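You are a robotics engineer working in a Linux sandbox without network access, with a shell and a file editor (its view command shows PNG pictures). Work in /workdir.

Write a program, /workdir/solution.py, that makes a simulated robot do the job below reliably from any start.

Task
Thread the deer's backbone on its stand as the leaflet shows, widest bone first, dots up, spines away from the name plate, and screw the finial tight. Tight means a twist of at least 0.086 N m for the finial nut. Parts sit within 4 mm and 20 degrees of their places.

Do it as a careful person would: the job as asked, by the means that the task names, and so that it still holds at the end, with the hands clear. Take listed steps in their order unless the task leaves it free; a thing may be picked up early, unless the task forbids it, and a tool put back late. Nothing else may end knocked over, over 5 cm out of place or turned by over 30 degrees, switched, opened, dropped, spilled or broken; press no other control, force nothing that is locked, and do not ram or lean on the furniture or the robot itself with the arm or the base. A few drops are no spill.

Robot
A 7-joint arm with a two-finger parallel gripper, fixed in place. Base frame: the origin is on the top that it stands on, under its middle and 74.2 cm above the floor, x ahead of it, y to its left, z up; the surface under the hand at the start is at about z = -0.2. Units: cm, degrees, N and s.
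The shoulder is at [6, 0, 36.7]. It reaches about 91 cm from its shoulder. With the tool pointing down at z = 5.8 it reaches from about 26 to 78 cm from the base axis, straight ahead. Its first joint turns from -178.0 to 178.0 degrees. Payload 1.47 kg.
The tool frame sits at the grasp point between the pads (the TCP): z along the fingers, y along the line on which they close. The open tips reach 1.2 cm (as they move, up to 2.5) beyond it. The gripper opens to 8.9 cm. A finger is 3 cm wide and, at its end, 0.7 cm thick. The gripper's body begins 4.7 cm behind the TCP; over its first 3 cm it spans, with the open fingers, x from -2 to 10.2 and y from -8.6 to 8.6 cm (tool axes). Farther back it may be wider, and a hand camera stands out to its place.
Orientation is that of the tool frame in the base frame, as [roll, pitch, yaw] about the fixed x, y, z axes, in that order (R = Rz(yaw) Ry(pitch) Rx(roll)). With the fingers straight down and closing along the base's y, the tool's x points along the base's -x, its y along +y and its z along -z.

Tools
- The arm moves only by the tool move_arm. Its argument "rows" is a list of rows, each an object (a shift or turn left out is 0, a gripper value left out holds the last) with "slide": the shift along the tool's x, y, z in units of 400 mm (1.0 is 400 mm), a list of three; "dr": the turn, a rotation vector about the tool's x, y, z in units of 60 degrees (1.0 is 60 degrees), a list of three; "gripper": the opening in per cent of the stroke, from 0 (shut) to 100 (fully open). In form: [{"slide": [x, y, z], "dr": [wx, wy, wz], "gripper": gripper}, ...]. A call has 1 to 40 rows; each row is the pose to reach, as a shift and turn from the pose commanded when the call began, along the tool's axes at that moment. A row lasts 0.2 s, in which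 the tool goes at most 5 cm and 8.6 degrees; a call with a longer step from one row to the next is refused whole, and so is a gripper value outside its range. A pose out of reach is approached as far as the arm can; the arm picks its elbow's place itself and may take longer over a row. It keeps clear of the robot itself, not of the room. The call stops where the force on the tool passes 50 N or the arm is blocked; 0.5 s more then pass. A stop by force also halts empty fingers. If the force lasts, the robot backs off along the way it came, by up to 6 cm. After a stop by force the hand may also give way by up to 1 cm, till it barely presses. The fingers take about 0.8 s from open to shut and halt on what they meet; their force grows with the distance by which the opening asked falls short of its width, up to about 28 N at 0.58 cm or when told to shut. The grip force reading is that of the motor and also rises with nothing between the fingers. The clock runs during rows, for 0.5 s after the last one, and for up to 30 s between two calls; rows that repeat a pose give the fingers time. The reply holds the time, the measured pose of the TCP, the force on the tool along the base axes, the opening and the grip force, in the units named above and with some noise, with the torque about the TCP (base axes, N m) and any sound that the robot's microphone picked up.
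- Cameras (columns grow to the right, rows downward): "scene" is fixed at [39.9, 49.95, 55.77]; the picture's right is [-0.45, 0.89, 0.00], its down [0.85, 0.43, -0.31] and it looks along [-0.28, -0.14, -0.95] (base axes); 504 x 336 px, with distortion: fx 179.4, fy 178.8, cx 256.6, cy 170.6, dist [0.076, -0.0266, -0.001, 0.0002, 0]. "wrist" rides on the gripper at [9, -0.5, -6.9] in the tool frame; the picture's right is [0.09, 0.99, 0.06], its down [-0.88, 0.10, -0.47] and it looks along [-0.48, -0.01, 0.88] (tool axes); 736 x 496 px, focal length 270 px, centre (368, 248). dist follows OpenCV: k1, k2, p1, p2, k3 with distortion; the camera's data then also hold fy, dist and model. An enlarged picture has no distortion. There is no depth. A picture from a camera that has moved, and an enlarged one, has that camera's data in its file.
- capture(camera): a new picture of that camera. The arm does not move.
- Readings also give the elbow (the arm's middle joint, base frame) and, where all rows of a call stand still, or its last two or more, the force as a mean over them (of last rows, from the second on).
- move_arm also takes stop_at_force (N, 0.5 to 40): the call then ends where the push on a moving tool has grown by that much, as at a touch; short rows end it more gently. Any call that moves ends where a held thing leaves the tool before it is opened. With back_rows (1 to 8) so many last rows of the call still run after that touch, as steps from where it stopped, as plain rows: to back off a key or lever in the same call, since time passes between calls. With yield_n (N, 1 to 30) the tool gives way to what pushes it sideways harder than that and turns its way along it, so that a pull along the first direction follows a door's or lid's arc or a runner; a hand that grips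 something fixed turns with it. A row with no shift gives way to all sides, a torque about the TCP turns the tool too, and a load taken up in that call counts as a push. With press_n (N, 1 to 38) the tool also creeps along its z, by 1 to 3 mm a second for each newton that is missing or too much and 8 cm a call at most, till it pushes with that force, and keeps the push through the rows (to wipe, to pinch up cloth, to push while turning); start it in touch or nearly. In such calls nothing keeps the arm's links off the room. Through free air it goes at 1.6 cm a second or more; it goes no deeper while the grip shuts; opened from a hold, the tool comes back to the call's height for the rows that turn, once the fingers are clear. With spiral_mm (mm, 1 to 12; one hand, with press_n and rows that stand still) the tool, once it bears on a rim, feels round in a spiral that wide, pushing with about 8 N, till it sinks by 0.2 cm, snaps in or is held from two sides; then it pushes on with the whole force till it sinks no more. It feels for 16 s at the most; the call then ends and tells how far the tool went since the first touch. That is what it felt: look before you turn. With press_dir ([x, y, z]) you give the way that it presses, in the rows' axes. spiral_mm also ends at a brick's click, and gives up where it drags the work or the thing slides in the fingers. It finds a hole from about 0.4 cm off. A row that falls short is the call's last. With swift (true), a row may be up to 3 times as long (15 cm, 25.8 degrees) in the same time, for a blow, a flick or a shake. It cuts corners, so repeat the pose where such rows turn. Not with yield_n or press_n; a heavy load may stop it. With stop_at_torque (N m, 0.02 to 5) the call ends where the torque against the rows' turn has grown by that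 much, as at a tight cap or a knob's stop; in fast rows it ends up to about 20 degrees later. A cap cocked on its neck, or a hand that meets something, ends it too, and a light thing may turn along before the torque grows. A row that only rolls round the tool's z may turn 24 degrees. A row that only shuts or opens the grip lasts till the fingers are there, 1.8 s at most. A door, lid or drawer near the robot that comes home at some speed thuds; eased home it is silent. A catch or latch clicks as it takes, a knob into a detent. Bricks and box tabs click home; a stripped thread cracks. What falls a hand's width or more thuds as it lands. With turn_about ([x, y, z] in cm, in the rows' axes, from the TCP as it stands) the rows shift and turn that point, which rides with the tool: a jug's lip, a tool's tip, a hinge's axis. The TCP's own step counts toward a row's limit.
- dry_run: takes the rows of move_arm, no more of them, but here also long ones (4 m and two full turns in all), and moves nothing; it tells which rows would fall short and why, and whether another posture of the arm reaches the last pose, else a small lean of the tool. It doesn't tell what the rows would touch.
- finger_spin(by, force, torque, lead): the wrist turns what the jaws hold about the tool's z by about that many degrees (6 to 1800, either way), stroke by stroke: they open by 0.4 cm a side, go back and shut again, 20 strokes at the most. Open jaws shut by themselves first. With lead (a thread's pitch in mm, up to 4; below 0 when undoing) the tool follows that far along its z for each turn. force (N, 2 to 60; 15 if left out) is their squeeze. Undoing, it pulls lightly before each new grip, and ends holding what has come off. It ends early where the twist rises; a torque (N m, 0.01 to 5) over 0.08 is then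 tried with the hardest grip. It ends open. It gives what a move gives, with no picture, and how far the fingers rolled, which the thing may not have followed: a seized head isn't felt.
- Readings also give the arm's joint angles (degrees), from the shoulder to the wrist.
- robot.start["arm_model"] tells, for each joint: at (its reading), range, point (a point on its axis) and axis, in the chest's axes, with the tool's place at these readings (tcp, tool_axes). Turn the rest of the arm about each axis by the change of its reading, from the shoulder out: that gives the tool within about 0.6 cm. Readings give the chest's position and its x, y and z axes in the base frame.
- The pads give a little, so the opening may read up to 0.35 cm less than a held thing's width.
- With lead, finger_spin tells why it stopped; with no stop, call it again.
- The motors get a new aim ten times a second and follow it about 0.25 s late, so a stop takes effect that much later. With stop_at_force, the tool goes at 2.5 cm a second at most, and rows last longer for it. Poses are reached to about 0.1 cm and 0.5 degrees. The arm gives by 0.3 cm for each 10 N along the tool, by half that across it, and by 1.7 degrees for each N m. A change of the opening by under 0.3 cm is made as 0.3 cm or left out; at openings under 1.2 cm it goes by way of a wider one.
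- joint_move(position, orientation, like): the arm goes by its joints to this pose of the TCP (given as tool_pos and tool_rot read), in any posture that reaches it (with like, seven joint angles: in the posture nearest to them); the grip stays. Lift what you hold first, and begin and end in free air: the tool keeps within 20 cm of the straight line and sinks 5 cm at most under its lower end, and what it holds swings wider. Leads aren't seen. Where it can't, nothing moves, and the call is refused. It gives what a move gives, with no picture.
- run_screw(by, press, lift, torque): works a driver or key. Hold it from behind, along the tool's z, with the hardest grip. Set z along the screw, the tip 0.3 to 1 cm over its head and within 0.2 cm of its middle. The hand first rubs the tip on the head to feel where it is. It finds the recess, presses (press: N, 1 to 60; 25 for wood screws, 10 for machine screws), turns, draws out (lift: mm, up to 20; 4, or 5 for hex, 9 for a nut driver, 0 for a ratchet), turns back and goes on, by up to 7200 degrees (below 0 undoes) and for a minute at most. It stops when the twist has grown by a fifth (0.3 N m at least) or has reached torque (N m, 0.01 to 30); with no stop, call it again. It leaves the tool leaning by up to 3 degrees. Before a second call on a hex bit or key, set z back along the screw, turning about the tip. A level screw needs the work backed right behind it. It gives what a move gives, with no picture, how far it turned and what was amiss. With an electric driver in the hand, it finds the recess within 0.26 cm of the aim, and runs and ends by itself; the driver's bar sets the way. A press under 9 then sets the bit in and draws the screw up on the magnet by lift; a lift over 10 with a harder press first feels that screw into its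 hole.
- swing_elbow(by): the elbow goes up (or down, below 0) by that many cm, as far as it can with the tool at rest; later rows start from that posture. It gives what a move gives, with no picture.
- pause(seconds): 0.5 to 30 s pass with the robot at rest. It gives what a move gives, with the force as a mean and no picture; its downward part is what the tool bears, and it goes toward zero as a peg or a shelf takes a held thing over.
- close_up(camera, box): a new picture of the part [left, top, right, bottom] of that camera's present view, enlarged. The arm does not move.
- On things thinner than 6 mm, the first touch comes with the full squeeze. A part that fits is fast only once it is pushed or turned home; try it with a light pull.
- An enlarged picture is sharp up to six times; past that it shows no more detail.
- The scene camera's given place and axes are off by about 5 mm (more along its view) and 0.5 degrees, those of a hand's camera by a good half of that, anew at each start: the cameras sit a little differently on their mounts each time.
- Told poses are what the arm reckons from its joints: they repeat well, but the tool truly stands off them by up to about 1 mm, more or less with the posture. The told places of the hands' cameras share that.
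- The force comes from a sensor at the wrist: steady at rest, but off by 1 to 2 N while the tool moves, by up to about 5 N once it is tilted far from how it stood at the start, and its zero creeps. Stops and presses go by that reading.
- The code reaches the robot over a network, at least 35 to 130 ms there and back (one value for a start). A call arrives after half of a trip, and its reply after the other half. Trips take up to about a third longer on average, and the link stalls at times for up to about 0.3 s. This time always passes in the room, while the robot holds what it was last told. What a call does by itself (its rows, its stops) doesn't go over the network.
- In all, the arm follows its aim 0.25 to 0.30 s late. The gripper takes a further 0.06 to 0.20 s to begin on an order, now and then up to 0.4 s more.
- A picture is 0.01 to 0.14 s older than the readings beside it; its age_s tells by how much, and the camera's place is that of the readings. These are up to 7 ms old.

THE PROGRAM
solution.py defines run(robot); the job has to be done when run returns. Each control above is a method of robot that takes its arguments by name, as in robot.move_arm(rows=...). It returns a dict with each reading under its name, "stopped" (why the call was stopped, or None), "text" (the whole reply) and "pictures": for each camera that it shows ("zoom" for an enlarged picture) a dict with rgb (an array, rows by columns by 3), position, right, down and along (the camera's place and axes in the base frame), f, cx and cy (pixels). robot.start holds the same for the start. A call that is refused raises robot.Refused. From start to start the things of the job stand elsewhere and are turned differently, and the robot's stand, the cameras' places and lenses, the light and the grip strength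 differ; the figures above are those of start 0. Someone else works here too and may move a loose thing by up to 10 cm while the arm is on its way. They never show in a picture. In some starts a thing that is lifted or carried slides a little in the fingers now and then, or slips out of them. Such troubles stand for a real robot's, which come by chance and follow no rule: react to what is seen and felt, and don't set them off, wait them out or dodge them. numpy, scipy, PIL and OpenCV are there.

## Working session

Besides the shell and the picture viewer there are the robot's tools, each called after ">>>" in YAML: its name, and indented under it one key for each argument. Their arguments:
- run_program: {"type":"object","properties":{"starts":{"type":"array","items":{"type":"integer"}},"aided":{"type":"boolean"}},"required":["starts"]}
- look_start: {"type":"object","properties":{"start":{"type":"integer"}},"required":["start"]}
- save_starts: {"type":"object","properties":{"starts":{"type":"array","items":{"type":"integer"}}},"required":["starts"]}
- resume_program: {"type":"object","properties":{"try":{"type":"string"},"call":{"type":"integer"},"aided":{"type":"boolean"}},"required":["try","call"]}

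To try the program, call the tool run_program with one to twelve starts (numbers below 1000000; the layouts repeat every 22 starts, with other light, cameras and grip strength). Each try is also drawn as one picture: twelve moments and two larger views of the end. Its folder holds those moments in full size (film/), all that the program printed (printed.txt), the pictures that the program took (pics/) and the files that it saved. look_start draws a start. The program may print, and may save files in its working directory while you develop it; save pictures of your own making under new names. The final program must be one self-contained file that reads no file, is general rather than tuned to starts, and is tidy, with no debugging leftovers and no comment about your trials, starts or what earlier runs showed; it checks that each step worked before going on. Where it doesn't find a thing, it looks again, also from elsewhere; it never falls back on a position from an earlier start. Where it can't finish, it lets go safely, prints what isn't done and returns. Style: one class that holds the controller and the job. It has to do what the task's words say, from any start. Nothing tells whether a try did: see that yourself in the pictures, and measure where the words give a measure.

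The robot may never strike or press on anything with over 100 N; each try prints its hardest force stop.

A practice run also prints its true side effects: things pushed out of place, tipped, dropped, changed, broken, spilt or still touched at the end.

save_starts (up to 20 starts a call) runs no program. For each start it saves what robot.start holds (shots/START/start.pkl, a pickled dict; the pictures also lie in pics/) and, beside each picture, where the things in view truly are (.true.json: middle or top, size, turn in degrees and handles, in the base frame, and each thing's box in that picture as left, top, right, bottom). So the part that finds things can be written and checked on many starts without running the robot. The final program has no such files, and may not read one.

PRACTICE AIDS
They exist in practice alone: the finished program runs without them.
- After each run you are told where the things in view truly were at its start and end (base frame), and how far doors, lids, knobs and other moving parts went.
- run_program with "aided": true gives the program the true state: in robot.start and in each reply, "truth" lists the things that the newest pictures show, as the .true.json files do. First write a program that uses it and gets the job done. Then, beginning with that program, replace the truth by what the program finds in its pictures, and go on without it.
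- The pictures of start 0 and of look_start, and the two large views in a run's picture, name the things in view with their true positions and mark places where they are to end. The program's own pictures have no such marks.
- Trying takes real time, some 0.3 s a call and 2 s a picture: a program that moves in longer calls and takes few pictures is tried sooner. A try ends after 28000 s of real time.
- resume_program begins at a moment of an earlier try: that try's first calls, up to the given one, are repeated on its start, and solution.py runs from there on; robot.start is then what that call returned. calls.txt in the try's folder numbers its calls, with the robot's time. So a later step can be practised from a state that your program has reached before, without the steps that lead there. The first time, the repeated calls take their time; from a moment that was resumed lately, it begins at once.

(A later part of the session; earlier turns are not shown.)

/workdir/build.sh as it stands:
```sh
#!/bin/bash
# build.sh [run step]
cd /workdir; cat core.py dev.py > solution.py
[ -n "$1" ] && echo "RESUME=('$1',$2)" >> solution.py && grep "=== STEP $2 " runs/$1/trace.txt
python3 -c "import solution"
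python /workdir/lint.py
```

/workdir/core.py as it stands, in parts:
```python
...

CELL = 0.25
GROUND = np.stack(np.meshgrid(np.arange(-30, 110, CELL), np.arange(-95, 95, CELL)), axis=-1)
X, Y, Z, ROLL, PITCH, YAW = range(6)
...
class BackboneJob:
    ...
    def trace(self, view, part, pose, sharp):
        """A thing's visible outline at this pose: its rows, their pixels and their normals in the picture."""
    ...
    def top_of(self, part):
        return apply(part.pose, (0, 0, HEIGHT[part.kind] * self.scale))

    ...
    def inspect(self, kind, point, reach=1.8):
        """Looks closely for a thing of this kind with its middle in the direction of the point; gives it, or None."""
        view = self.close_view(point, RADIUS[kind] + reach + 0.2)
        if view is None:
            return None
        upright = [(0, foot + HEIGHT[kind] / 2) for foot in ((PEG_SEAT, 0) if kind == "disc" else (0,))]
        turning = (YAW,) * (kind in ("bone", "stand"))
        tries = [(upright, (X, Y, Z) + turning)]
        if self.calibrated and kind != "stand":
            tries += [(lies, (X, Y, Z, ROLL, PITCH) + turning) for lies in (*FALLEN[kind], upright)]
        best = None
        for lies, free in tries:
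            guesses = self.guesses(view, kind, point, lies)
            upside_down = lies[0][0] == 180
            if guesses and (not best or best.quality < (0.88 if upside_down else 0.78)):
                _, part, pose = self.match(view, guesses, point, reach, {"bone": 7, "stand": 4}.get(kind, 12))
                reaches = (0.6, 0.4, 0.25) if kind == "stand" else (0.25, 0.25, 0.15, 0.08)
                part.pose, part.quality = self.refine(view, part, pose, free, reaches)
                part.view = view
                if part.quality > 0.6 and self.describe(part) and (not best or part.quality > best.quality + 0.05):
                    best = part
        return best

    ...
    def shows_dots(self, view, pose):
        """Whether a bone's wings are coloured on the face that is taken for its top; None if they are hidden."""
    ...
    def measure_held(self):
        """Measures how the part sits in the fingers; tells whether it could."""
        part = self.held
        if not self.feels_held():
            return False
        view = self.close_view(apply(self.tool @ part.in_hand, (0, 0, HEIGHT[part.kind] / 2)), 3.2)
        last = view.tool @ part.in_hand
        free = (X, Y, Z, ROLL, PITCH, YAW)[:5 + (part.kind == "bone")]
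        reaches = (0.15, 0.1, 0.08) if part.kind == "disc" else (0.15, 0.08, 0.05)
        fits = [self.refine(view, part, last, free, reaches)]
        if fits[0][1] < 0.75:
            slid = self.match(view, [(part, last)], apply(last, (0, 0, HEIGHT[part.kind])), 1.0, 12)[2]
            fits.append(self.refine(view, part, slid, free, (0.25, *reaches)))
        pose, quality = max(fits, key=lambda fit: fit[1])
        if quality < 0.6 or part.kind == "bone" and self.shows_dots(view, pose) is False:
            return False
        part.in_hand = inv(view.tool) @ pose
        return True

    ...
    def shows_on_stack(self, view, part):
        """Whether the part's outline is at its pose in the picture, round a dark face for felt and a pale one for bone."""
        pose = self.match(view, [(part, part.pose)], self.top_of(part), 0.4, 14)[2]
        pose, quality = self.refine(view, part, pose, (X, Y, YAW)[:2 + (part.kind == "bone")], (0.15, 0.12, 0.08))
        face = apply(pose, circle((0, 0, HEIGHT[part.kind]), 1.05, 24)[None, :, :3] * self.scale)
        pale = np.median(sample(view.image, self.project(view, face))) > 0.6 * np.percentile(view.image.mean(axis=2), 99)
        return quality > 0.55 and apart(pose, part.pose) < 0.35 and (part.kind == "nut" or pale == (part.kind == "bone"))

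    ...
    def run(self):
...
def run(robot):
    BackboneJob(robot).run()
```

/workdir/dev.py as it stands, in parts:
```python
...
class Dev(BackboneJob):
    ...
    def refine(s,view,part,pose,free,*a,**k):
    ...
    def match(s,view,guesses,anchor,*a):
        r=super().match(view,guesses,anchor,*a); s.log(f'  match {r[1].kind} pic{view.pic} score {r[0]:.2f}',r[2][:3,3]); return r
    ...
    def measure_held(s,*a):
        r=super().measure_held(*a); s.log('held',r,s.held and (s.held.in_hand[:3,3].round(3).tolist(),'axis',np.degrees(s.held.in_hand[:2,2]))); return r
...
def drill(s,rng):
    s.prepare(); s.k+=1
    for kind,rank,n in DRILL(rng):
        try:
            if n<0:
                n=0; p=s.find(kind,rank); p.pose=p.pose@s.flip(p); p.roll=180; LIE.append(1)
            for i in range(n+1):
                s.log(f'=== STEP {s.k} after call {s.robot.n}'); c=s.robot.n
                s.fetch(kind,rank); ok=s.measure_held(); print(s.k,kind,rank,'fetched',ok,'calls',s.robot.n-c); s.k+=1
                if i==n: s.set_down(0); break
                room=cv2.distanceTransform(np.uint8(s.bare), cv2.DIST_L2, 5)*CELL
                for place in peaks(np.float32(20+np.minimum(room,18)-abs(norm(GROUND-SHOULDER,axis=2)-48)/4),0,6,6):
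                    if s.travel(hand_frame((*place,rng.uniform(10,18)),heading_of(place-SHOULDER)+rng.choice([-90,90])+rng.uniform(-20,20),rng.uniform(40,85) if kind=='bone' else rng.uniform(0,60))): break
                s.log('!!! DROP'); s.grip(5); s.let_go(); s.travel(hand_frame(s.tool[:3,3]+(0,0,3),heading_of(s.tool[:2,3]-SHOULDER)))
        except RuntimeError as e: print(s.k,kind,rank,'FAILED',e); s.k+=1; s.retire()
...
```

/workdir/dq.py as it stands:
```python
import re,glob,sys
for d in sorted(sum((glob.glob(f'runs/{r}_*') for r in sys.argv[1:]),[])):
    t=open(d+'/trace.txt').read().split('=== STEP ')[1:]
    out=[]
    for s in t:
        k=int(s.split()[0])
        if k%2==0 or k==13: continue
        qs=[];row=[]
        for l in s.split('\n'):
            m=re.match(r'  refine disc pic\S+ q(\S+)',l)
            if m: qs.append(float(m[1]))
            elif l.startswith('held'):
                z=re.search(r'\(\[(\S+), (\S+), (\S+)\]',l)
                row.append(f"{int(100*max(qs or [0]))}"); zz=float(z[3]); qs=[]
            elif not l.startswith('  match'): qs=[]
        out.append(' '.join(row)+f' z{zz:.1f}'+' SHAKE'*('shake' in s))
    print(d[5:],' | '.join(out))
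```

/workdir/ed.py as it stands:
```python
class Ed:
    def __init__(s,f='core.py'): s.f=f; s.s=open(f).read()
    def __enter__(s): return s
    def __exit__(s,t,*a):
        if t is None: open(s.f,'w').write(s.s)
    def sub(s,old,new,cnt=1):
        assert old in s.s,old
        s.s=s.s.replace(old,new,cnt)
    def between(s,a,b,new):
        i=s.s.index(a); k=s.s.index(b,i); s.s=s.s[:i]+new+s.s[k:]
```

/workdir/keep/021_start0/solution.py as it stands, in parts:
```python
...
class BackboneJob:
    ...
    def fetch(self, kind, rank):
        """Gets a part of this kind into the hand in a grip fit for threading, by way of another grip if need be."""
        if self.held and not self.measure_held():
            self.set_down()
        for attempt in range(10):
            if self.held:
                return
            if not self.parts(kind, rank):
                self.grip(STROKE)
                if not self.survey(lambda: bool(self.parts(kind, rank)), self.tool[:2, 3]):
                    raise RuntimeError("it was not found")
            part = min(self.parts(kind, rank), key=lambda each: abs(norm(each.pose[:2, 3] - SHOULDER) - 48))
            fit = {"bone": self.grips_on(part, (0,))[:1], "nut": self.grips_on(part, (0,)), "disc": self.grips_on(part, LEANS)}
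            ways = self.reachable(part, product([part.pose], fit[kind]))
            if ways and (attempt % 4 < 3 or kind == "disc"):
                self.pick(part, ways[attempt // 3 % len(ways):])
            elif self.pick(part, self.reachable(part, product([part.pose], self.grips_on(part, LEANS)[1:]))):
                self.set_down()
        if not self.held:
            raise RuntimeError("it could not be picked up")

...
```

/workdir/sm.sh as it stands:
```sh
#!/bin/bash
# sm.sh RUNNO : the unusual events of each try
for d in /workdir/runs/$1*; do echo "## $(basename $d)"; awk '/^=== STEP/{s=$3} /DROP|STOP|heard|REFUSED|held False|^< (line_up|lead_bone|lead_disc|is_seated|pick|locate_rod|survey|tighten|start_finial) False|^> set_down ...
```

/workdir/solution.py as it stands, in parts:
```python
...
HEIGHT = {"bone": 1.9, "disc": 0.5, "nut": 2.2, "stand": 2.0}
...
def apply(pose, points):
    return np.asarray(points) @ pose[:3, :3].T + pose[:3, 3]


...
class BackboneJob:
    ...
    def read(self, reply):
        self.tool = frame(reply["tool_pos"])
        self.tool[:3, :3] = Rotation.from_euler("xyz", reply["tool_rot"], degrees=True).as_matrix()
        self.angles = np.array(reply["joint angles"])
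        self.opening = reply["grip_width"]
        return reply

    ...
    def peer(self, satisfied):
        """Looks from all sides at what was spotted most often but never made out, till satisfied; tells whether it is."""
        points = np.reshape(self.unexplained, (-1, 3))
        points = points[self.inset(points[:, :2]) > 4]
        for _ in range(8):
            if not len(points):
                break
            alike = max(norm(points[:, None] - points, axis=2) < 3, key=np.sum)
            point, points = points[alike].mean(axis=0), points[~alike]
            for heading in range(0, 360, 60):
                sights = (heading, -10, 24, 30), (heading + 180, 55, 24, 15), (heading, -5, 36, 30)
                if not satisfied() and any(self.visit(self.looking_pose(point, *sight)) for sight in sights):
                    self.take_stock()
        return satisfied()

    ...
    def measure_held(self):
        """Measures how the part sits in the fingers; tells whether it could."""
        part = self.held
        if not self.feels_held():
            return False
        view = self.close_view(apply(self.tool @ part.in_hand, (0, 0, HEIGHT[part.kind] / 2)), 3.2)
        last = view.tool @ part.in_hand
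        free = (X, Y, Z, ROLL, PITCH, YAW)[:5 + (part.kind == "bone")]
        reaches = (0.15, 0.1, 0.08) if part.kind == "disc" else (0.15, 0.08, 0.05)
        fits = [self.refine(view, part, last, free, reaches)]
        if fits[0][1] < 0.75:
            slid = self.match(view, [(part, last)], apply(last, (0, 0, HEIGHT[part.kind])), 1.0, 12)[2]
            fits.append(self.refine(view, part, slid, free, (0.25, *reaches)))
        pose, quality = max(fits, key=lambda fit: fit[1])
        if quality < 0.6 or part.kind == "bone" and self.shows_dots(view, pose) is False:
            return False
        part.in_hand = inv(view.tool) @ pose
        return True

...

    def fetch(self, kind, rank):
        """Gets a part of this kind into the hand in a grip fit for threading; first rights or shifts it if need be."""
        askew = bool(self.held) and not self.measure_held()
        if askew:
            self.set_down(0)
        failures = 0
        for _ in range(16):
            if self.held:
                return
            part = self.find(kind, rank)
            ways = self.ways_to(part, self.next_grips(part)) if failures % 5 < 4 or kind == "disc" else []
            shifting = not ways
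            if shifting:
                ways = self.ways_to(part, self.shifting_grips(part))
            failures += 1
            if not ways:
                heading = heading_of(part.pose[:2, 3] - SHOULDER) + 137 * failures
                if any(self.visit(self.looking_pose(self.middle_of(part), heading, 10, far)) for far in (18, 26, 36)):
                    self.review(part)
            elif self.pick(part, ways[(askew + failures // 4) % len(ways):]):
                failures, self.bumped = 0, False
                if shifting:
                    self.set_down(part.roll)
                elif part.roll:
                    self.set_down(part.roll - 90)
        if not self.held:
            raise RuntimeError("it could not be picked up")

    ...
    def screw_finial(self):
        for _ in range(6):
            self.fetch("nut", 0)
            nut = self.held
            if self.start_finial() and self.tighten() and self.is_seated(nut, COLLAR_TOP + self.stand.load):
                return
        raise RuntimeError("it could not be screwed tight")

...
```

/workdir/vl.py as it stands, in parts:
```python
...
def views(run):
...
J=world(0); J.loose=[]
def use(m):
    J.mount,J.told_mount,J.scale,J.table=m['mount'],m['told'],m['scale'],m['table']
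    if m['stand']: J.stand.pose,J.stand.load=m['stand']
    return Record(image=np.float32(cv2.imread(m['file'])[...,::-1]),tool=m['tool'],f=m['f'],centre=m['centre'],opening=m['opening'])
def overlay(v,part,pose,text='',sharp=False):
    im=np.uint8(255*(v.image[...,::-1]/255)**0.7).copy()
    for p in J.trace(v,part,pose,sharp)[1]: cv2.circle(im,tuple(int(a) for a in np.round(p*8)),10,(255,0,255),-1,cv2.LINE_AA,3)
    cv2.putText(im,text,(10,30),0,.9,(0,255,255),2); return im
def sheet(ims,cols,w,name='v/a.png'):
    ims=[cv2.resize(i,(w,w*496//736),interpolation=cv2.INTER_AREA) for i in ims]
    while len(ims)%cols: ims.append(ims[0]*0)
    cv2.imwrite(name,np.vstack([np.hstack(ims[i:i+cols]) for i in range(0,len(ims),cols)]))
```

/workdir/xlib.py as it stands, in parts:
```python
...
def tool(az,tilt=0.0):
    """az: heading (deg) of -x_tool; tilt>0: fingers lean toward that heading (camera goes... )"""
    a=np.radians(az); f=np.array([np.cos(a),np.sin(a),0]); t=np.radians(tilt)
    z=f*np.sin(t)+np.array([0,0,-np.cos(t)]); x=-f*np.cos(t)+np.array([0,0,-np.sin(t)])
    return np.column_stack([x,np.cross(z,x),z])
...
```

```bash
cd /workdir && python - <<'E'
from ed import Ed
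with Ed() as e:
    e.sub('''        reaches = (0.15, 0.1, 0.08) if part.kind == "disc" else (0.15, 0.08, 0.05)
        fits = [self.refine(view, part, last, free, reaches)]
        if fits[0][1] < 0.75:
            slid = self.match(view, [(part, last)], apply(last, (0, 0, HEIGHT[part.kind])), 1.0, 12)[2]
            fits.append(self.refine(view, part, slid, free, (0.25, *reaches)))
        pose, quality = max(fits, key=lambda fit: fit[1])
''','''        felt = part.kind == "disc"
        reaches = (0.15, 0.1, 0.08) if felt else (0.15, 0.08, 0.05)
        pose, quality = self.refine(view, part, last, free, reaches)
        if quality < 0.75:
            slid = self.match(view, [(part, last)], apply(last, (0, 0, HEIGHT[part.kind])), 1.0, 12)[2]
            slid, slid_quality = self.refine(view, part, slid, free, (0.25, *reaches))
            if slid_quality > quality + 0.1 * felt:
                pose, quality = slid, slid_quality
''')
    e.sub('''    def fetch(self, kind, rank):
        """Gets a part of this kind into the hand in a grip fit for threading; first rights or shifts it if need be."""
        askew = bool(self.held) and not self.measure_held()
''','''    def fetch(self, kind, rank, attempt):
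        """Gets a part of this kind into the hand in a grip fit for threading; first rights or shifts it if need be.

        A part that is still held is taken anew if it cannot be measured, and before every second attempt."""
        askew = bool(self.held) and (attempt % 2 == 0 or not self.measure_held())
''')
    e.sub('''        for _ in range(8):
            self.fetch(kind, rank)
''','''        for attempt in range(10):
            self.fetch(kind, rank, attempt)
''')
    e.sub('''        for _ in range(6):
            self.fetch("nut", 0)
''','''        for attempt in range(8):
            self.fetch("nut", 0, attempt)
''')
s=open('dev.py').read().replace('s.fetch(kind,rank);','s.fetch(kind,rank,1);'); open('dev.py','w').write(s)
E
./build.sh; cat >> solution.py <<'E'
SKIP=True
_lu=Dev.line_up; CNT={}
def lu(s):
    CNT[s.k]=CNT.get(s.k,0)+1
    if (s.k in (5,7,9,11,13,12)) and CNT[s.k]<=2:
        if CNT[s.k]==1: _lu(s)
        return False
    return _lu(s)
Dev.line_up=lu
E
python -c "import solution"
```

```text
(no output)
```

>>> run_program:
  starts: [129,123,19,13]
  aided: true

```text
start 129: the program ran to its end; ended at 960 s after 708 calls; force stops 0; side effects: none; picture: runs/035_start129/film.png
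truly, at the start (base frame, cm): red-dotted vertebra middle [36.4, -14.9, 0.1], turned -173.0 degrees; felt disc middle [66.2, -11.6, 1.1], turned -48.0 degrees; orange-dotted vertebra middle [19.8, 11.9, 0.1], turned 133.0 degrees; felt disc middle [69.5, -15.3, 1.1], turned -48.0 degrees; yellow-dotted vertebra middle [55.6, -19.2, 0.1], turned -14.0 degrees; felt disc middle [72.7, -19.0, 1.1], turned -48.0 degrees; green-dotted vertebra middle [25.3, 26.1, 0.1], turned 3.0 degrees; felt disc middle [76.0, -22.6, 1.1], turned -48.0 degrees; blue-dotted vertebra middle [39.0, 8.3, 0.1], turned -161.0 degrees; felt disc middle [79.3, -26.3, 1.1], turned -48.0 degrees; purple-dotted vertebra middle [32.0, -7.7, 0.1], turned 12.0 degrees; finial nut middle [56.0, -0.5, 0.2], turned 5.0 degrees; backbone stand middle [45.1, -3.2, 7.7], turned -41.0 degrees; backbone leaflet middle [59.3, 19.3, 11.9], turned -39.0 degrees; disc board middle [72.7, -19.0, 0.4], turned -48.0 degrees
truly, at the end (base frame, cm): red-dotted vertebra middle [46.0, -2.2, 2.9], turned -41.0 degrees; orange-dotted vertebra middle [46.0, -2.3, 5.2], turned -42.0 degrees; yellow-dotted vertebra middle [45.9, -2.3, 7.5], turned -41.0 degrees; green-dotted vertebra middle [45.9, -2.4, 9.8], turned -41.0 degrees; blue-dotted vertebra middle [45.9, -2.4, 12.0], turned -41.0 degrees; felt disc middle [45.1, -3.2, 13.2], turned -124.0 degrees; purple-dotted vertebra middle [45.8, -2.4, 14.3], turned -41.0 degrees; finial nut middle [45.1, -3.2, 16.6], turned -78.0 degrees; backbone stand middle [45.1, -3.2, 7.7], turned -41.0 degrees; backbone leaflet middle [59.3, 19.3, 11.9], turned -39.0 degrees
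is_seated(nut, COLLAR_TOP + self.stand.load):
                               ~~~~~~~~~~~~^^
  File "solution.py", line 1609, in <lambda>
    if SKIP: Dev.tighten=lambda s:(_ for _ in ()).throw(RuntimeError('SKIPPED the spinning'))
                                  ~~~~~~~~~~~~~~~~~~~~~^^^^^^^^^^^^^^^^^^^^^^^^^^^^^^^^^^^^^^
  File "solution.py", line 1609, in <genexpr>
    if SKIP: Dev.tighten=lambda s:(_ for _ in ()).throw(RuntimeError('SKIPPED the spinning'))
RuntimeError: SKIPPED the spinning

Stopped at the finial: SKIPPED the spinning. Not put on: the finial.
real 981 s

start 123: the program ran to its end; ended at 821 s after 623 calls; force stops 0; side effects: none; picture: runs/035_start123/film.png
truly, at the start (base frame, cm): red-dotted vertebra middle [23.9, 19.8, 0.1], turned -166.0 degrees; felt disc middle [70.6, -14.7, 1.1], turned -67.0 degrees; orange-dotted vertebra middle [59.0, -43.6, 0.1], turned -160.0 degrees; felt disc middle [72.5, -19.2, 1.1], turned -67.0 degrees; yellow-dotted vertebra middle [19.6, 1.2, 0.1], turned -14.0 degrees; felt disc middle [74.4, -23.8, 1.1], turned -67.0 degrees; green-dotted vertebra middle [35.9, -17.4, 0.1], turned 50.0 degrees; felt disc middle [76.3, -28.3, 1.1], turned -67.0 degrees; blue-dotted vertebra middle [55.5, -23.5, 0.1], turned 63.0 degrees; felt disc middle [78.2, -32.8, 1.1], turned -67.0 degrees; purple-dotted vertebra middle [36.0, -1.8, 0.1], turned 113.0 degrees; finial nut middle [63.0, -14.1, 0.3], turned -99.0 degrees; backbone stand middle [47.3, -10.2, 7.7], turned -34.0 degrees
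truly, at the end (base frame, cm): red-dotted vertebra middle [48.0, -9.0, 3.0], turned -34.0 degrees; orange-dotted vertebra middle [48.0, -9.1, 5.2], turned -34.0 degrees; yellow-dotted vertebra middle [48.0, -9.2, 7.5], turned -34.0 degrees; green-dotted vertebra middle [48.0, -9.2, 9.8], turned -34.0 degrees; blue-dotted vertebra middle [47.9, -9.3, 12.0], turned -34.0 degrees; felt disc middle [47.2, -10.2, 13.2], turned -104.0 degrees; purple-dotted vertebra middle [47.9, -9.4, 14.3], turned -34.0 degrees; finial nut middle [47.3, -10.2, 16.6], turned -89.0 degrees; backbone stand middle [47.3, -10.2, 7.7], turned -34.0 degrees; backbone leaflet middle [60.1, 18.5, 12.7], turned -40.0 degrees
is_seated(nut, COLLAR_TOP + self.stand.load):
                               ~~~~~~~~~~~~^^
  File "solution.py", line 1609, in <lambda>
    if SKIP: Dev.tighten=lambda s:(_ for _ in ()).throw(RuntimeError('SKIPPED the spinning'))
                                  ~~~~~~~~~~~~~~~~~~~~~^^^^^^^^^^^^^^^^^^^^^^^^^^^^^^^^^^^^^^
  File "solution.py", line 1609, in <genexpr>
    if SKIP: Dev.tighten=lambda s:(_ for _ in ()).throw(RuntimeError('SKIPPED the spinning'))
RuntimeError: SKIPPED the spinning

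Stopped at the finial: SKIPPED the spinning. Not put on: the finial.
real 966 s

start 19: the program ran to its end; ended at 832 s after 619 calls; force stops 0; side effects: none; picture: runs/035_start19/film.png
truly, at the start (base frame, cm): red-dotted vertebra middle [36.4, -14.9, 0.1], turned -173.0 degrees; felt disc middle [66.2, -11.6, 1.1], turned -48.0 degrees; orange-dotted vertebra middle [19.8, 11.9, 0.1], turned 133.0 degrees; felt disc middle [69.5, -15.3, 1.1], turned -48.0 degrees; yellow-dotted vertebra middle [55.6, -19.2, 0.1], turned -14.0 degrees; felt disc middle [72.7, -18.9, 1.1], turned -48.0 degrees; green-dotted vertebra middle [25.3, 26.1, 0.1], turned 3.0 degrees; felt disc middle [76.0, -22.6, 1.1], turned -48.0 degrees; blue-dotted vertebra middle [39.0, 8.3, 0.1], turned -161.0 degrees; felt disc middle [79.3, -26.3, 1.1], turned -48.0 degrees; purple-dotted vertebra middle [32.0, -7.7, 0.1], turned 12.0 degrees; finial nut middle [56.0, -0.5, 0.2], turned 5.0 degrees; backbone leaflet middle [59.3, 19.3, 11.9], turned -39.0 degrees; backbone stand middle [45.1, -3.2, 7.7], turned -41.0 degrees; disc board middle [72.7, -18.9, 0.4], turned -48.0 degrees
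truly, at the end (base frame, cm): red-dotted vertebra middle [46.0, -2.2, 2.9], turned -41.0 degrees; orange-dotted vertebra middle [46.0, -2.2, 5.2], turned -41.0 degrees; yellow-dotted vertebra middle [46.0, -2.3, 7.5], turned -41.0 degrees; green-dotted vertebra middle [45.9, -2.3, 9.8], turned -41.0 degrees; blue-dotted vertebra middle [45.9, -2.4, 12.0], turned -42.0 degrees; felt disc middle [45.1, -3.2, 13.2], turned -135.0 degrees; purple-dotted vertebra middle [45.9, -2.4, 14.3], turned -41.0 degrees; finial nut middle [45.1, -3.2, 16.6], turned -80.0 degrees; backbone stand middle [45.1, -3.2, 7.7], turned -41.0 degrees; backbone leaflet middle [59.3, 19.3, 11.9], turned -39.0 degrees
is_seated(nut, COLLAR_TOP + self.stand.load):
                               ~~~~~~~~~~~~^^
  File "solution.py", line 1609, in <lambda>
    if SKIP: Dev.tighten=lambda s:(_ for _ in ()).throw(RuntimeError('SKIPPED the spinning'))
                                  ~~~~~~~~~~~~~~~~~~~~~^^^^^^^^^^^^^^^^^^^^^^^^^^^^^^^^^^^^^^
  File "solution.py", line 1609, in <genexpr>
    if SKIP: Dev.tighten=lambda s:(_ for _ in ()).throw(RuntimeError('SKIPPED the spinning'))
RuntimeError: SKIPPED the spinning

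Stopped at the finial: SKIPPED the spinning. Not put on: the finial.
real 877 s

start 13: the program ran to its end; ended at 842 s after 645 calls; force stops 0; side effects: none; picture: runs/035_start13/film.png
truly, at the start (base frame, cm): red-dotted vertebra middle [23.9, 19.8, 0.1], turned -166.0 degrees; felt disc middle [70.6, -14.7, 1.1], turned -67.0 degrees; orange-dotted vertebra middle [59.0, -43.6, 0.1], turned -160.0 degrees; felt disc middle [72.5, -19.2, 1.1], turned -67.0 degrees; yellow-dotted vertebra middle [19.6, 1.2, 0.1], turned -14.0 degrees; felt disc middle [74.4, -23.8, 1.1], turned -67.0 degrees; green-dotted vertebra middle [35.9, -17.4, 0.1], turned 50.0 degrees; felt disc middle [76.3, -28.3, 1.1], turned -67.0 degrees; blue-dotted vertebra middle [55.5, -23.5, 0.1], turned 63.0 degrees; felt disc middle [78.2, -32.8, 1.1], turned -67.0 degrees; purple-dotted vertebra middle [36.0, -1.8, 0.1], turned 113.0 degrees; finial nut middle [63.0, -14.1, 0.3], turned -99.0 degrees; backbone stand middle [47.3, -10.2, 7.7], turned -34.0 degrees
truly, at the end (base frame, cm): red-dotted vertebra middle [48.0, -9.1, 3.0], turned -34.0 degrees; orange-dotted vertebra middle [48.1, -9.1, 5.2], turned -34.0 degrees; yellow-dotted vertebra middle [48.0, -9.2, 7.5], turned -33.0 degrees; green-dotted vertebra middle [48.0, -9.2, 9.8], turned -34.0 degrees; blue-dotted vertebra middle [47.9, -9.3, 12.0], turned -34.0 degrees; felt disc middle [47.3, -10.2, 13.2], turned -99.0 degrees; purple-dotted vertebra middle [47.9, -9.3, 14.3], turned -34.0 degrees; finial nut middle [47.3, -10.2, 16.6], turned -78.0 degrees; backbone stand middle [47.3, -10.2, 7.7], turned -34.0 degrees; backbone leaflet middle [60.1, 18.5, 12.7], turned -40.0 degrees
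is_seated(nut, COLLAR_TOP + self.stand.load):
                               ~~~~~~~~~~~~^^
  File "solution.py", line 1609, in <lambda>
    if SKIP: Dev.tighten=lambda s:(_ for _ in ()).throw(RuntimeError('SKIPPED the spinning'))
                                  ~~~~~~~~~~~~~~~~~~~~~^^^^^^^^^^^^^^^^^^^^^^^^^^^^^^^^^^^^^^
  File "solution.py", line 1609, in <genexpr>
    if SKIP: Dev.tighten=lambda s:(_ for _ in ()).throw(RuntimeError('SKIPPED the spinning'))
RuntimeError: SKIPPED the spinning

Stopped at the finial: SKIPPED the spinning. Not put on: the finial.
real 930 s
```

```bash
cd /workdir && python dq.py 035; N=30 ./sm.sh 035 | grep -v -e "stopped in row .*: force" -e finger_spin | cut -c1-150
```

```text
035_start123 97 87 87 z2.2 | 95 95 97 90 94 90 87 z2.5 | 92 87 90 89 97 89 82 z2.2 | 89 66 77 65 72 96 91 86 z2.5 | 77 69 74 74 50 48 98 89 93 z2.5
035_start129 90 90 82 z2.1 | 94 87 89 92 90 45 54 91 64 52 56 90 79 89 z2.4 | 97 92 81 90 71 67 57 67 60 66 66 67 z2.2 SHAKE | 94 81 87 87 88 84 91 z2.2 | 69 68 89 84 82 85 78 z2.2
035_start13 94 90 94 z2.1 SHAKE | 92 94 90 90 94 65 65 64 75 z2.2 | 90 95 97 89 91 85 78 z2.2 | 92 61 67 71 90 90 82 z2.5 | 79 76 76 74 91 90 90 z2.5
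035_start19 95 94 97 z2.1 | 100 97 97 94 94 93 90 z2.5 | 97 97 95 94 94 91 95 z2.2 | 94 90 85 97 93 90 94 z2.5 | 94 92 89 85 93 90 93 z2.2
## 035_start123
: > survey [47.01 -9.61]
5: > set_down 0
6: > set_down 0
7: > set_down 0
9: > set_down 0
11: > set_down 0
11: held False ([0.01, 0.015, 2.521], 'axis', array([-0.2, 0.1]))
11: held False ([0.016, -0.022, 2.571], 'axis', array([0.3, 0. ]))
12: > set_down 0
      2 13: < start_finial False
13: > set_down 0
## 035_start129
: > survey [45.1 -3.51]
4: > set_down 0
5: > set_down 0
5: held False ([-0.015, -0.006, 2.517], 'axis', array([ 0.07, -0.39]))
5: < line_up False
5: held False ([-0.015, -0.006, 2.517], 'axis', array([ 0.07, -0.39]))
5: > set_down 0
5: held False ([-0.036, -0.008, 2.526], 'axis', array([ 0.07, -0.13]))
5: < line_up False
5: > set_down 0
5: held False ([0.054, 0.013, 2.562], 'axis', array([-0.1, -0. ]))
5: held False ([0.018, 0.039, 2.572], 'axis', array([-0.1, -0. ]))
7: > set_down 0
7: held False ([-0.001, -0.096, 2.272], 'axis', array([-0.42, -0.32]))
7: < line_up False
7: < is_seated False
7: > shake_down disc0 [45.12 -3.28 8.52] yaw -41.0 tilt 0.0 [45.05 -3.35 16.58] yaw -131.0 tilt 177.3
9: > set_down 0
10: > set_down 0
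11:  #548 t744.4 joint_move [63.01, -3.61, 23.01] F [1.5, 1.5, 1.3] Tz -0.01 w 2.51 0.6 q [ 0 24 -2 102 -7 53 95] STOP the held thing left the tool
11: > set_down 0
12: > set_down 0
      2 13: < start_finial False
13: > set_down 0
## 035_start13
: > survey [ 47.37 -10.58]
      2 2: < pick False
2: > survey [24.63 16.83]
3: < is_seated False
3: > shake_down disc0 [ 47.3 -10.21 4.01] yaw -33.7 tilt 0.0 [ 47.29 -10.23 16.48] yaw -123.7 tilt 179.7
5: > set_down 0
6: > set_down 0
7: > set_down 0
9: held False ([-0.457, -0.108, 2.321], 'axis', array([20.34, 11.8 ]))
9: < line_up False
9: > set_down 0
11: > set_down 0
12: > set_down 0
      2 13: < start_finial False
13: > set_down 0
13:  #618 t803.9 move_arm 7 [39.36, -34.89, 3.75] F [0.2, 0.0, 0.0] Tz 0.01 w 0.0 23.3 STOP stopped in row 7: the held thing left the tool
13: < pick False
## 035_start19
: > survey [45.17 -3.41]
4: > set_down 0
5: > set_down 0
7: > set_down 0
9: > set_down 0
10: > set_down 0
11: > set_down 0
12: > set_down 0
      2 13: < start_finial False
13: > set_down 0
```

```bash
cd /workdir && cat > t22.py <<'E'
from vl import *
import re,sys
ims=[]
part=Record(kind='disc',rank=0)
for run,step in(('035_start129',5),('035_start129',7),('035_start123',11),('035_start13',5)):
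    V=views(run); s=open(f'runs/{run}/trace.txt').read().split(f'=== STEP {step} ')[1].split('=== STEP')[0].split('> set_down',1)[1]
    ps=[]
    for p,q in re.findall(r'refine disc pic\[(\d+)\] q(\S+)',s):
        if V[int(p)]['held'] and int(p) not in ps and float(q)<.7: ps.append(int(p))
    print(run,ps)
    for p in ps[:5 if step==5 and '129' in run else 2]:
        m=V[p]
        if not m['file']: continue
        v=use(m); last=v.tool@m['held'][2]
        pose,q=J.refine(v,part,last,range(5),(.15,.1,.08))
        ims.append(overlay(v,part,pose,'%s %d %.2f w%.2f'%(run[9:],p,q,m['opening'])))
sheet(ims,4,420)
E
python t22.py
```

```text
035_start129 [88, 89, 95, 97, 98]
035_start129 [125, 129, 130, 131, 135, 136, 137, 138]
035_start123 [163, 164]
035_start13 [91, 92, 93, 94]
```

View /workdir/v/a.png

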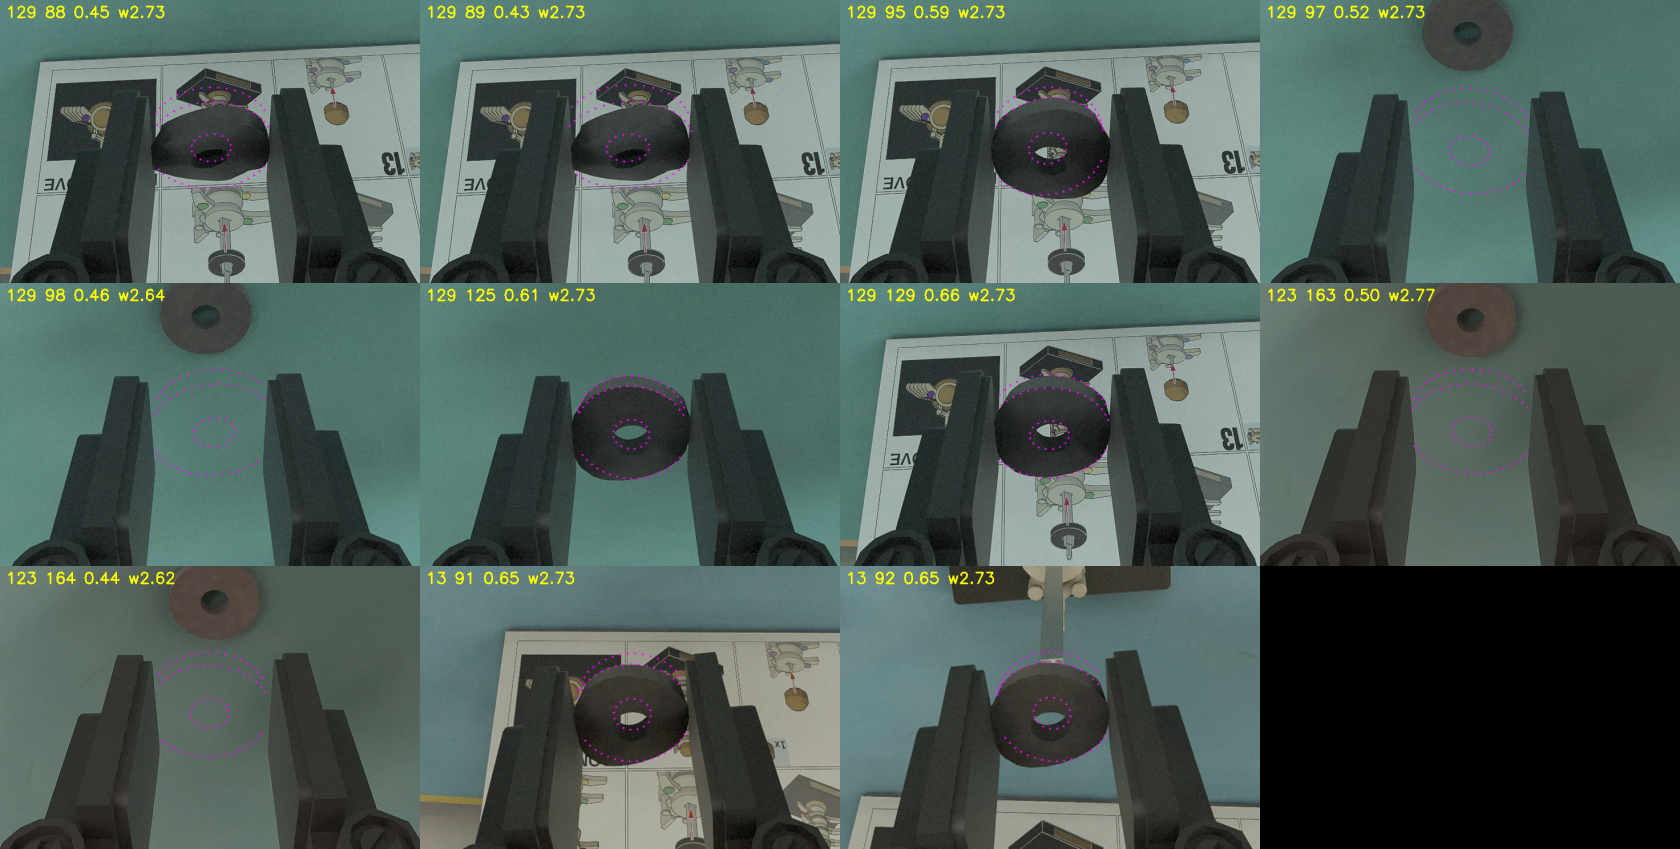

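```bash
cd /workdir && cat > t23.py <<'E'
from vl import *
import re,sys
part=Record(kind='disc',rank=0); out=[]
for d in sorted(glob.glob('runs/03[245]_*')+glob.glob('runs/026*')):
    run=d[5:]; V=views(run); t=open(d+'/trace.txt').read()
    for p in sorted(set(int(x) for x in re.findall(r'refine disc pic\[(\d+)\].*\nheld',t))):
        m=V[p]
        if not m['file']: continue
        v=use(m); last=v.tool@m['held'][2]
        pose,q=J.refine(v,part,last,range(5),(.15,.1,.08))
        s=J.match(v,[(part,pose)],apply(pose,(0,0,.5)),.1,12)[0]
        out.append((round(float(s),2),round(float(q),2),run,p))
out.sort(); print(len(out)); print(*out[:24],sep='\n')
E
python t23.py
```

```text
439
(0.13, 0.52, '035_start129', 97)
(0.14, 0.44, '035_start123', 164)
(0.14, 0.46, '035_start129', 98)
(0.15, 0.5, '035_start123', 163)
(0.27, 0.21, '026_start120', 163)
(0.27, 0.22, '026_start120', 162)
(0.48, 0.41, '026_start120', 141)
(0.49, 0.43, '035_start129', 89)
(0.52, 0.29, '026_start120', 148)
(0.53, 0.45, '035_start129', 88)
(0.53, 0.62, '034_start129', 159)
(0.54, 0.95, '032_start124', 60)
(0.55, 0.34, '026_start120', 149)
(0.55, 0.94, '032_start124', 124)
(0.56, 0.56, '026_start120', 116)
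(0.56, 0.9, '026_start119', 67)
(0.56, 0.95, '032_start126', 89)
(0.56, 0.98, '026_start116', 64)
(0.56, 0.98, '032_start124', 79)
(0.56, 0.98, '032_start126', 126)
(0.57, 0.58, '026_start120', 114)
(0.57, 0.6, '034_start129', 158)
(0.57, 0.86, '026_start119', 101)
(0.57, 0.9, '032_start127', 78)
```

```bash
cd /workdir && cat > t24.py <<'E'
import re,glob,collections,numpy as np
A=collections.defaultdict(list)
for d in sorted(glob.glob('runs/03[1245]_*')+glob.glob('runs/02[2-9]*')):
    try: L=open(d+'/trace.txt').read().split('\n')
    except: continue
    cur=[];s=None
    for l in L:
        m=re.match(r'  match (\w+) pic(\d+) score (\S+)',l)
        if m: s=float(m[3]); continue
        m=re.match(r'  refine (\w+) pic\[(\d+)\] q(\S+)',l)
        if m: cur.append((float(m[3]),s,m[1],d[5:],m[2])); s=None; continue
        if l.startswith('< inspect'):
            if cur and 'None' not in l: b=max(cur,key=lambda c:c[0]); A['inspect '+b[2]].append((b[1],b[0],b[3],b[4]))
            cur=[]
        elif l.startswith('< is_seated'):
            if 'True' in l: b=cur[-1]; A['seat '+b[2]].append((b[1],b[0],b[3],b[4]))
            cur=[]
        elif l.startswith(('<','>','held','adjust')): cur=[]
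for k,v in A.items(): v=sorted(x for x in v if x[0] is not None); print(k,len(v),np.percentile([x[0] for x in v],[1,5,50]),v[:5])
E
python t24.py
```

```text
Traceback (most recent call last):
  File "/workdir/t24.py", line 16, in <module>
    if 'True' in l: b=cur[-1]; A['seat '+b[2]].append((b[1],b[0],b[3],b[4]))
                      ~~~^^^^
IndexError: list index out of range
```

```bash
cd /workdir && sed -i "s/if 'True' in l: b=cur/if 'True' in l and cur: b=cur/" t24.py && python t24.py
```

```text
inspect bone 1336 [0.547 0.64  0.7  ] [(0.39, 0.6, '031_start6', '449'), (0.4, 0.61, '031_start6', '510'), (0.46, 0.88, '023_start21', '6'), (0.48, 0.77, '025_start6', '198'), (0.51, 0.6, '031_start6', '500')]
inspect stand 643 [0.6  0.64 0.74] [(0.59, 0.62, '032_start123', '141'), (0.59, 0.66, '032_start123', '123'), (0.59, 0.67, '035_start123', '174'), (0.6, 0.63, '035_start123', '181'), (0.6, 0.66, '032_start124', '170')]
inspect disc 541 [0.624 0.65  0.71 ] [(0.5, 0.64, '026_start120', '164'), (0.53, 0.94, '024_start8', '32'), (0.54, 0.94, '022_start8', '37'), (0.59, 0.91, '023_start18', '147'), (0.6, 0.92, '023_start18', '158')]
inspect nut 223 [0.55  0.601 0.76 ] [(0.49, 0.63, '022_start4', '152'), (0.52, 0.64, '026_start119', '152'), (0.55, 0.63, '025_start6', '221'), (0.55, 0.8, '025_start6', '248'), (0.55, 0.8, '025_start6', '253')]
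seat bone 132 [0.65 0.66 0.7 ] [(0.59, 0.8, '032_start123', '54'), (0.65, 0.83, '034_start131', '130'), (0.65, 0.84, '034_start114', '139'), (0.66, 0.78, '032_start126', '142'), (0.66, 0.8, '034_start113', '127')]
seat disc 110 [0.65 0.66 0.69] [(0.65, 0.67, '034_start113', '53'), (0.65, 0.68, '026_start116', '53'), (0.65, 0.81, '032_start126', '152'), (0.66, 0.69, '032_start126', '115'), (0.66, 0.69, '035_start129', '64')]
seat nut 18 [0.68  0.68  0.745] [(0.68, 0.84, '034_start128', '137'), (0.68, 0.85, '034_start130', '169'), (0.69, 0.9, '026_start116', '146'), (0.7, 0.85, '026_start117', '162'), (0.7, 0.89, '034_start129', '185')]
```

```bash
cd /workdir && python - <<'E'
from ed import Ed
with Ed() as e:
    e.sub('''CELL = 0.25
''','''LEAST_MATCH = 0.35
CELL = 0.25
''')
    e.sub('''                _, part, pose = self.match(view, guesses, point, reach, {"bone": 7, "stand": 4}.get(kind, 12))
''','''                score, part, pose = self.match(view, guesses, point, reach, {"bone": 7, "stand": 4}.get(kind, 12))
                if score < LEAST_MATCH:
                    continue
''')
    e.sub('''        if quality < 0.6 or part.kind == "bone" and self.shows_dots(view, pose) is False:
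            return False
''','''        score = self.match(view, [(part, pose)], apply(pose, (0, 0, HEIGHT[part.kind])), 0.1, 12)[0]
        if quality < 0.6 or score < LEAST_MATCH or part.kind == "bone" and self.shows_dots(view, pose) is False:
            return False
''')
    e.sub('''        pose = self.match(view, [(part, part.pose)], self.top_of(part), 0.4, 14)[2]
''','''        score, _, pose = self.match(view, [(part, part.pose)], self.top_of(part), 0.4, 14)
        if score < LEAST_MATCH:
            return False
''')
E
cat > t25.py <<'E'
from vl import *
import re,sys
out=[]
for d in sorted(glob.glob('runs/03[245]_*')+glob.glob('runs/026*')):
    run=d[5:]; V=views(run); t=open(d+'/trace.txt').read()
    for p in sorted(set(int(x) for x in re.findall(r'refine (?:bone|nut) pic\[(\d+)\].*\nheld True',t))):
        m=V[p]
        if not m['file']: continue
        v=use(m); last=v.tool@m['held'][2]; part=Record(kind=m['held'][0],rank=m['held'][1])
        pose,q=J.refine(v,part,last,range(5+(part.kind=='bone')),(.15,.08,.05))
        s=J.match(v,[(part,pose)],apply(pose,(0,0,2)),.1,12)[0]
        out.append((round(float(s),2),round(float(q),2),part.kind,run,p))
out.sort(); print(len(out)); print(*out[:10],sep='\n'); print(sorted(out,key=lambda x:x[1])[:8])
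E
python t25.py; ./build.sh; cp core.py keep/core_v9.py
```

```text
341
(0.57, 0.88, 'nut', '035_start19', 191)
(0.59, 0.85, 'nut', '035_start19', 198)
(0.59, 0.89, 'nut', '034_start129', 183)
(0.6, 0.92, 'nut', '035_start129', 218)
(0.61, 0.84, 'bone', '026_start120', 188)
(0.61, 0.85, 'nut', '035_start13', 195)
(0.61, 0.88, 'nut', '035_start123', 199)
(0.61, 0.88, 'nut', '035_start13', 196)
(0.61, 0.92, 'nut', '034_start131', 156)
(0.62, 0.84, 'nut', '035_start129', 217)
[(0.69, 0.22, 'bone', '032_start122', 55), (0.73, 0.38, 'bone', '034_start129', 70), (0.66, 0.45, 'bone', '026_start119', 79), (0.68, 0.79, 'bone', '026_start120', 91), (0.72, 0.79, 'bone', '032_start125', 64), (0.63, 0.81, 'nut', '026_start121', 144), (0.7, 0.81, 'bone', '034_start128', 52), (0.73, 0.81, 'bone', '032_start125', 82)]
```

```bash
cd /workdir
rm -rf runs/00* runs/01*/pics runs/02[2-5]*/pics runs/02[7-9]*/pics; tail -3 solution.py
```

```text
    try: drill(Dev(spy),np.random.default_rng(int(abs(robot.start['tool_pos'][0])*100))) if DRILL else Dev(spy).run()
    except Exception: print(traceback.format_exc()[-900:])
    print('real %.0f s'%(time.time()-t))
```

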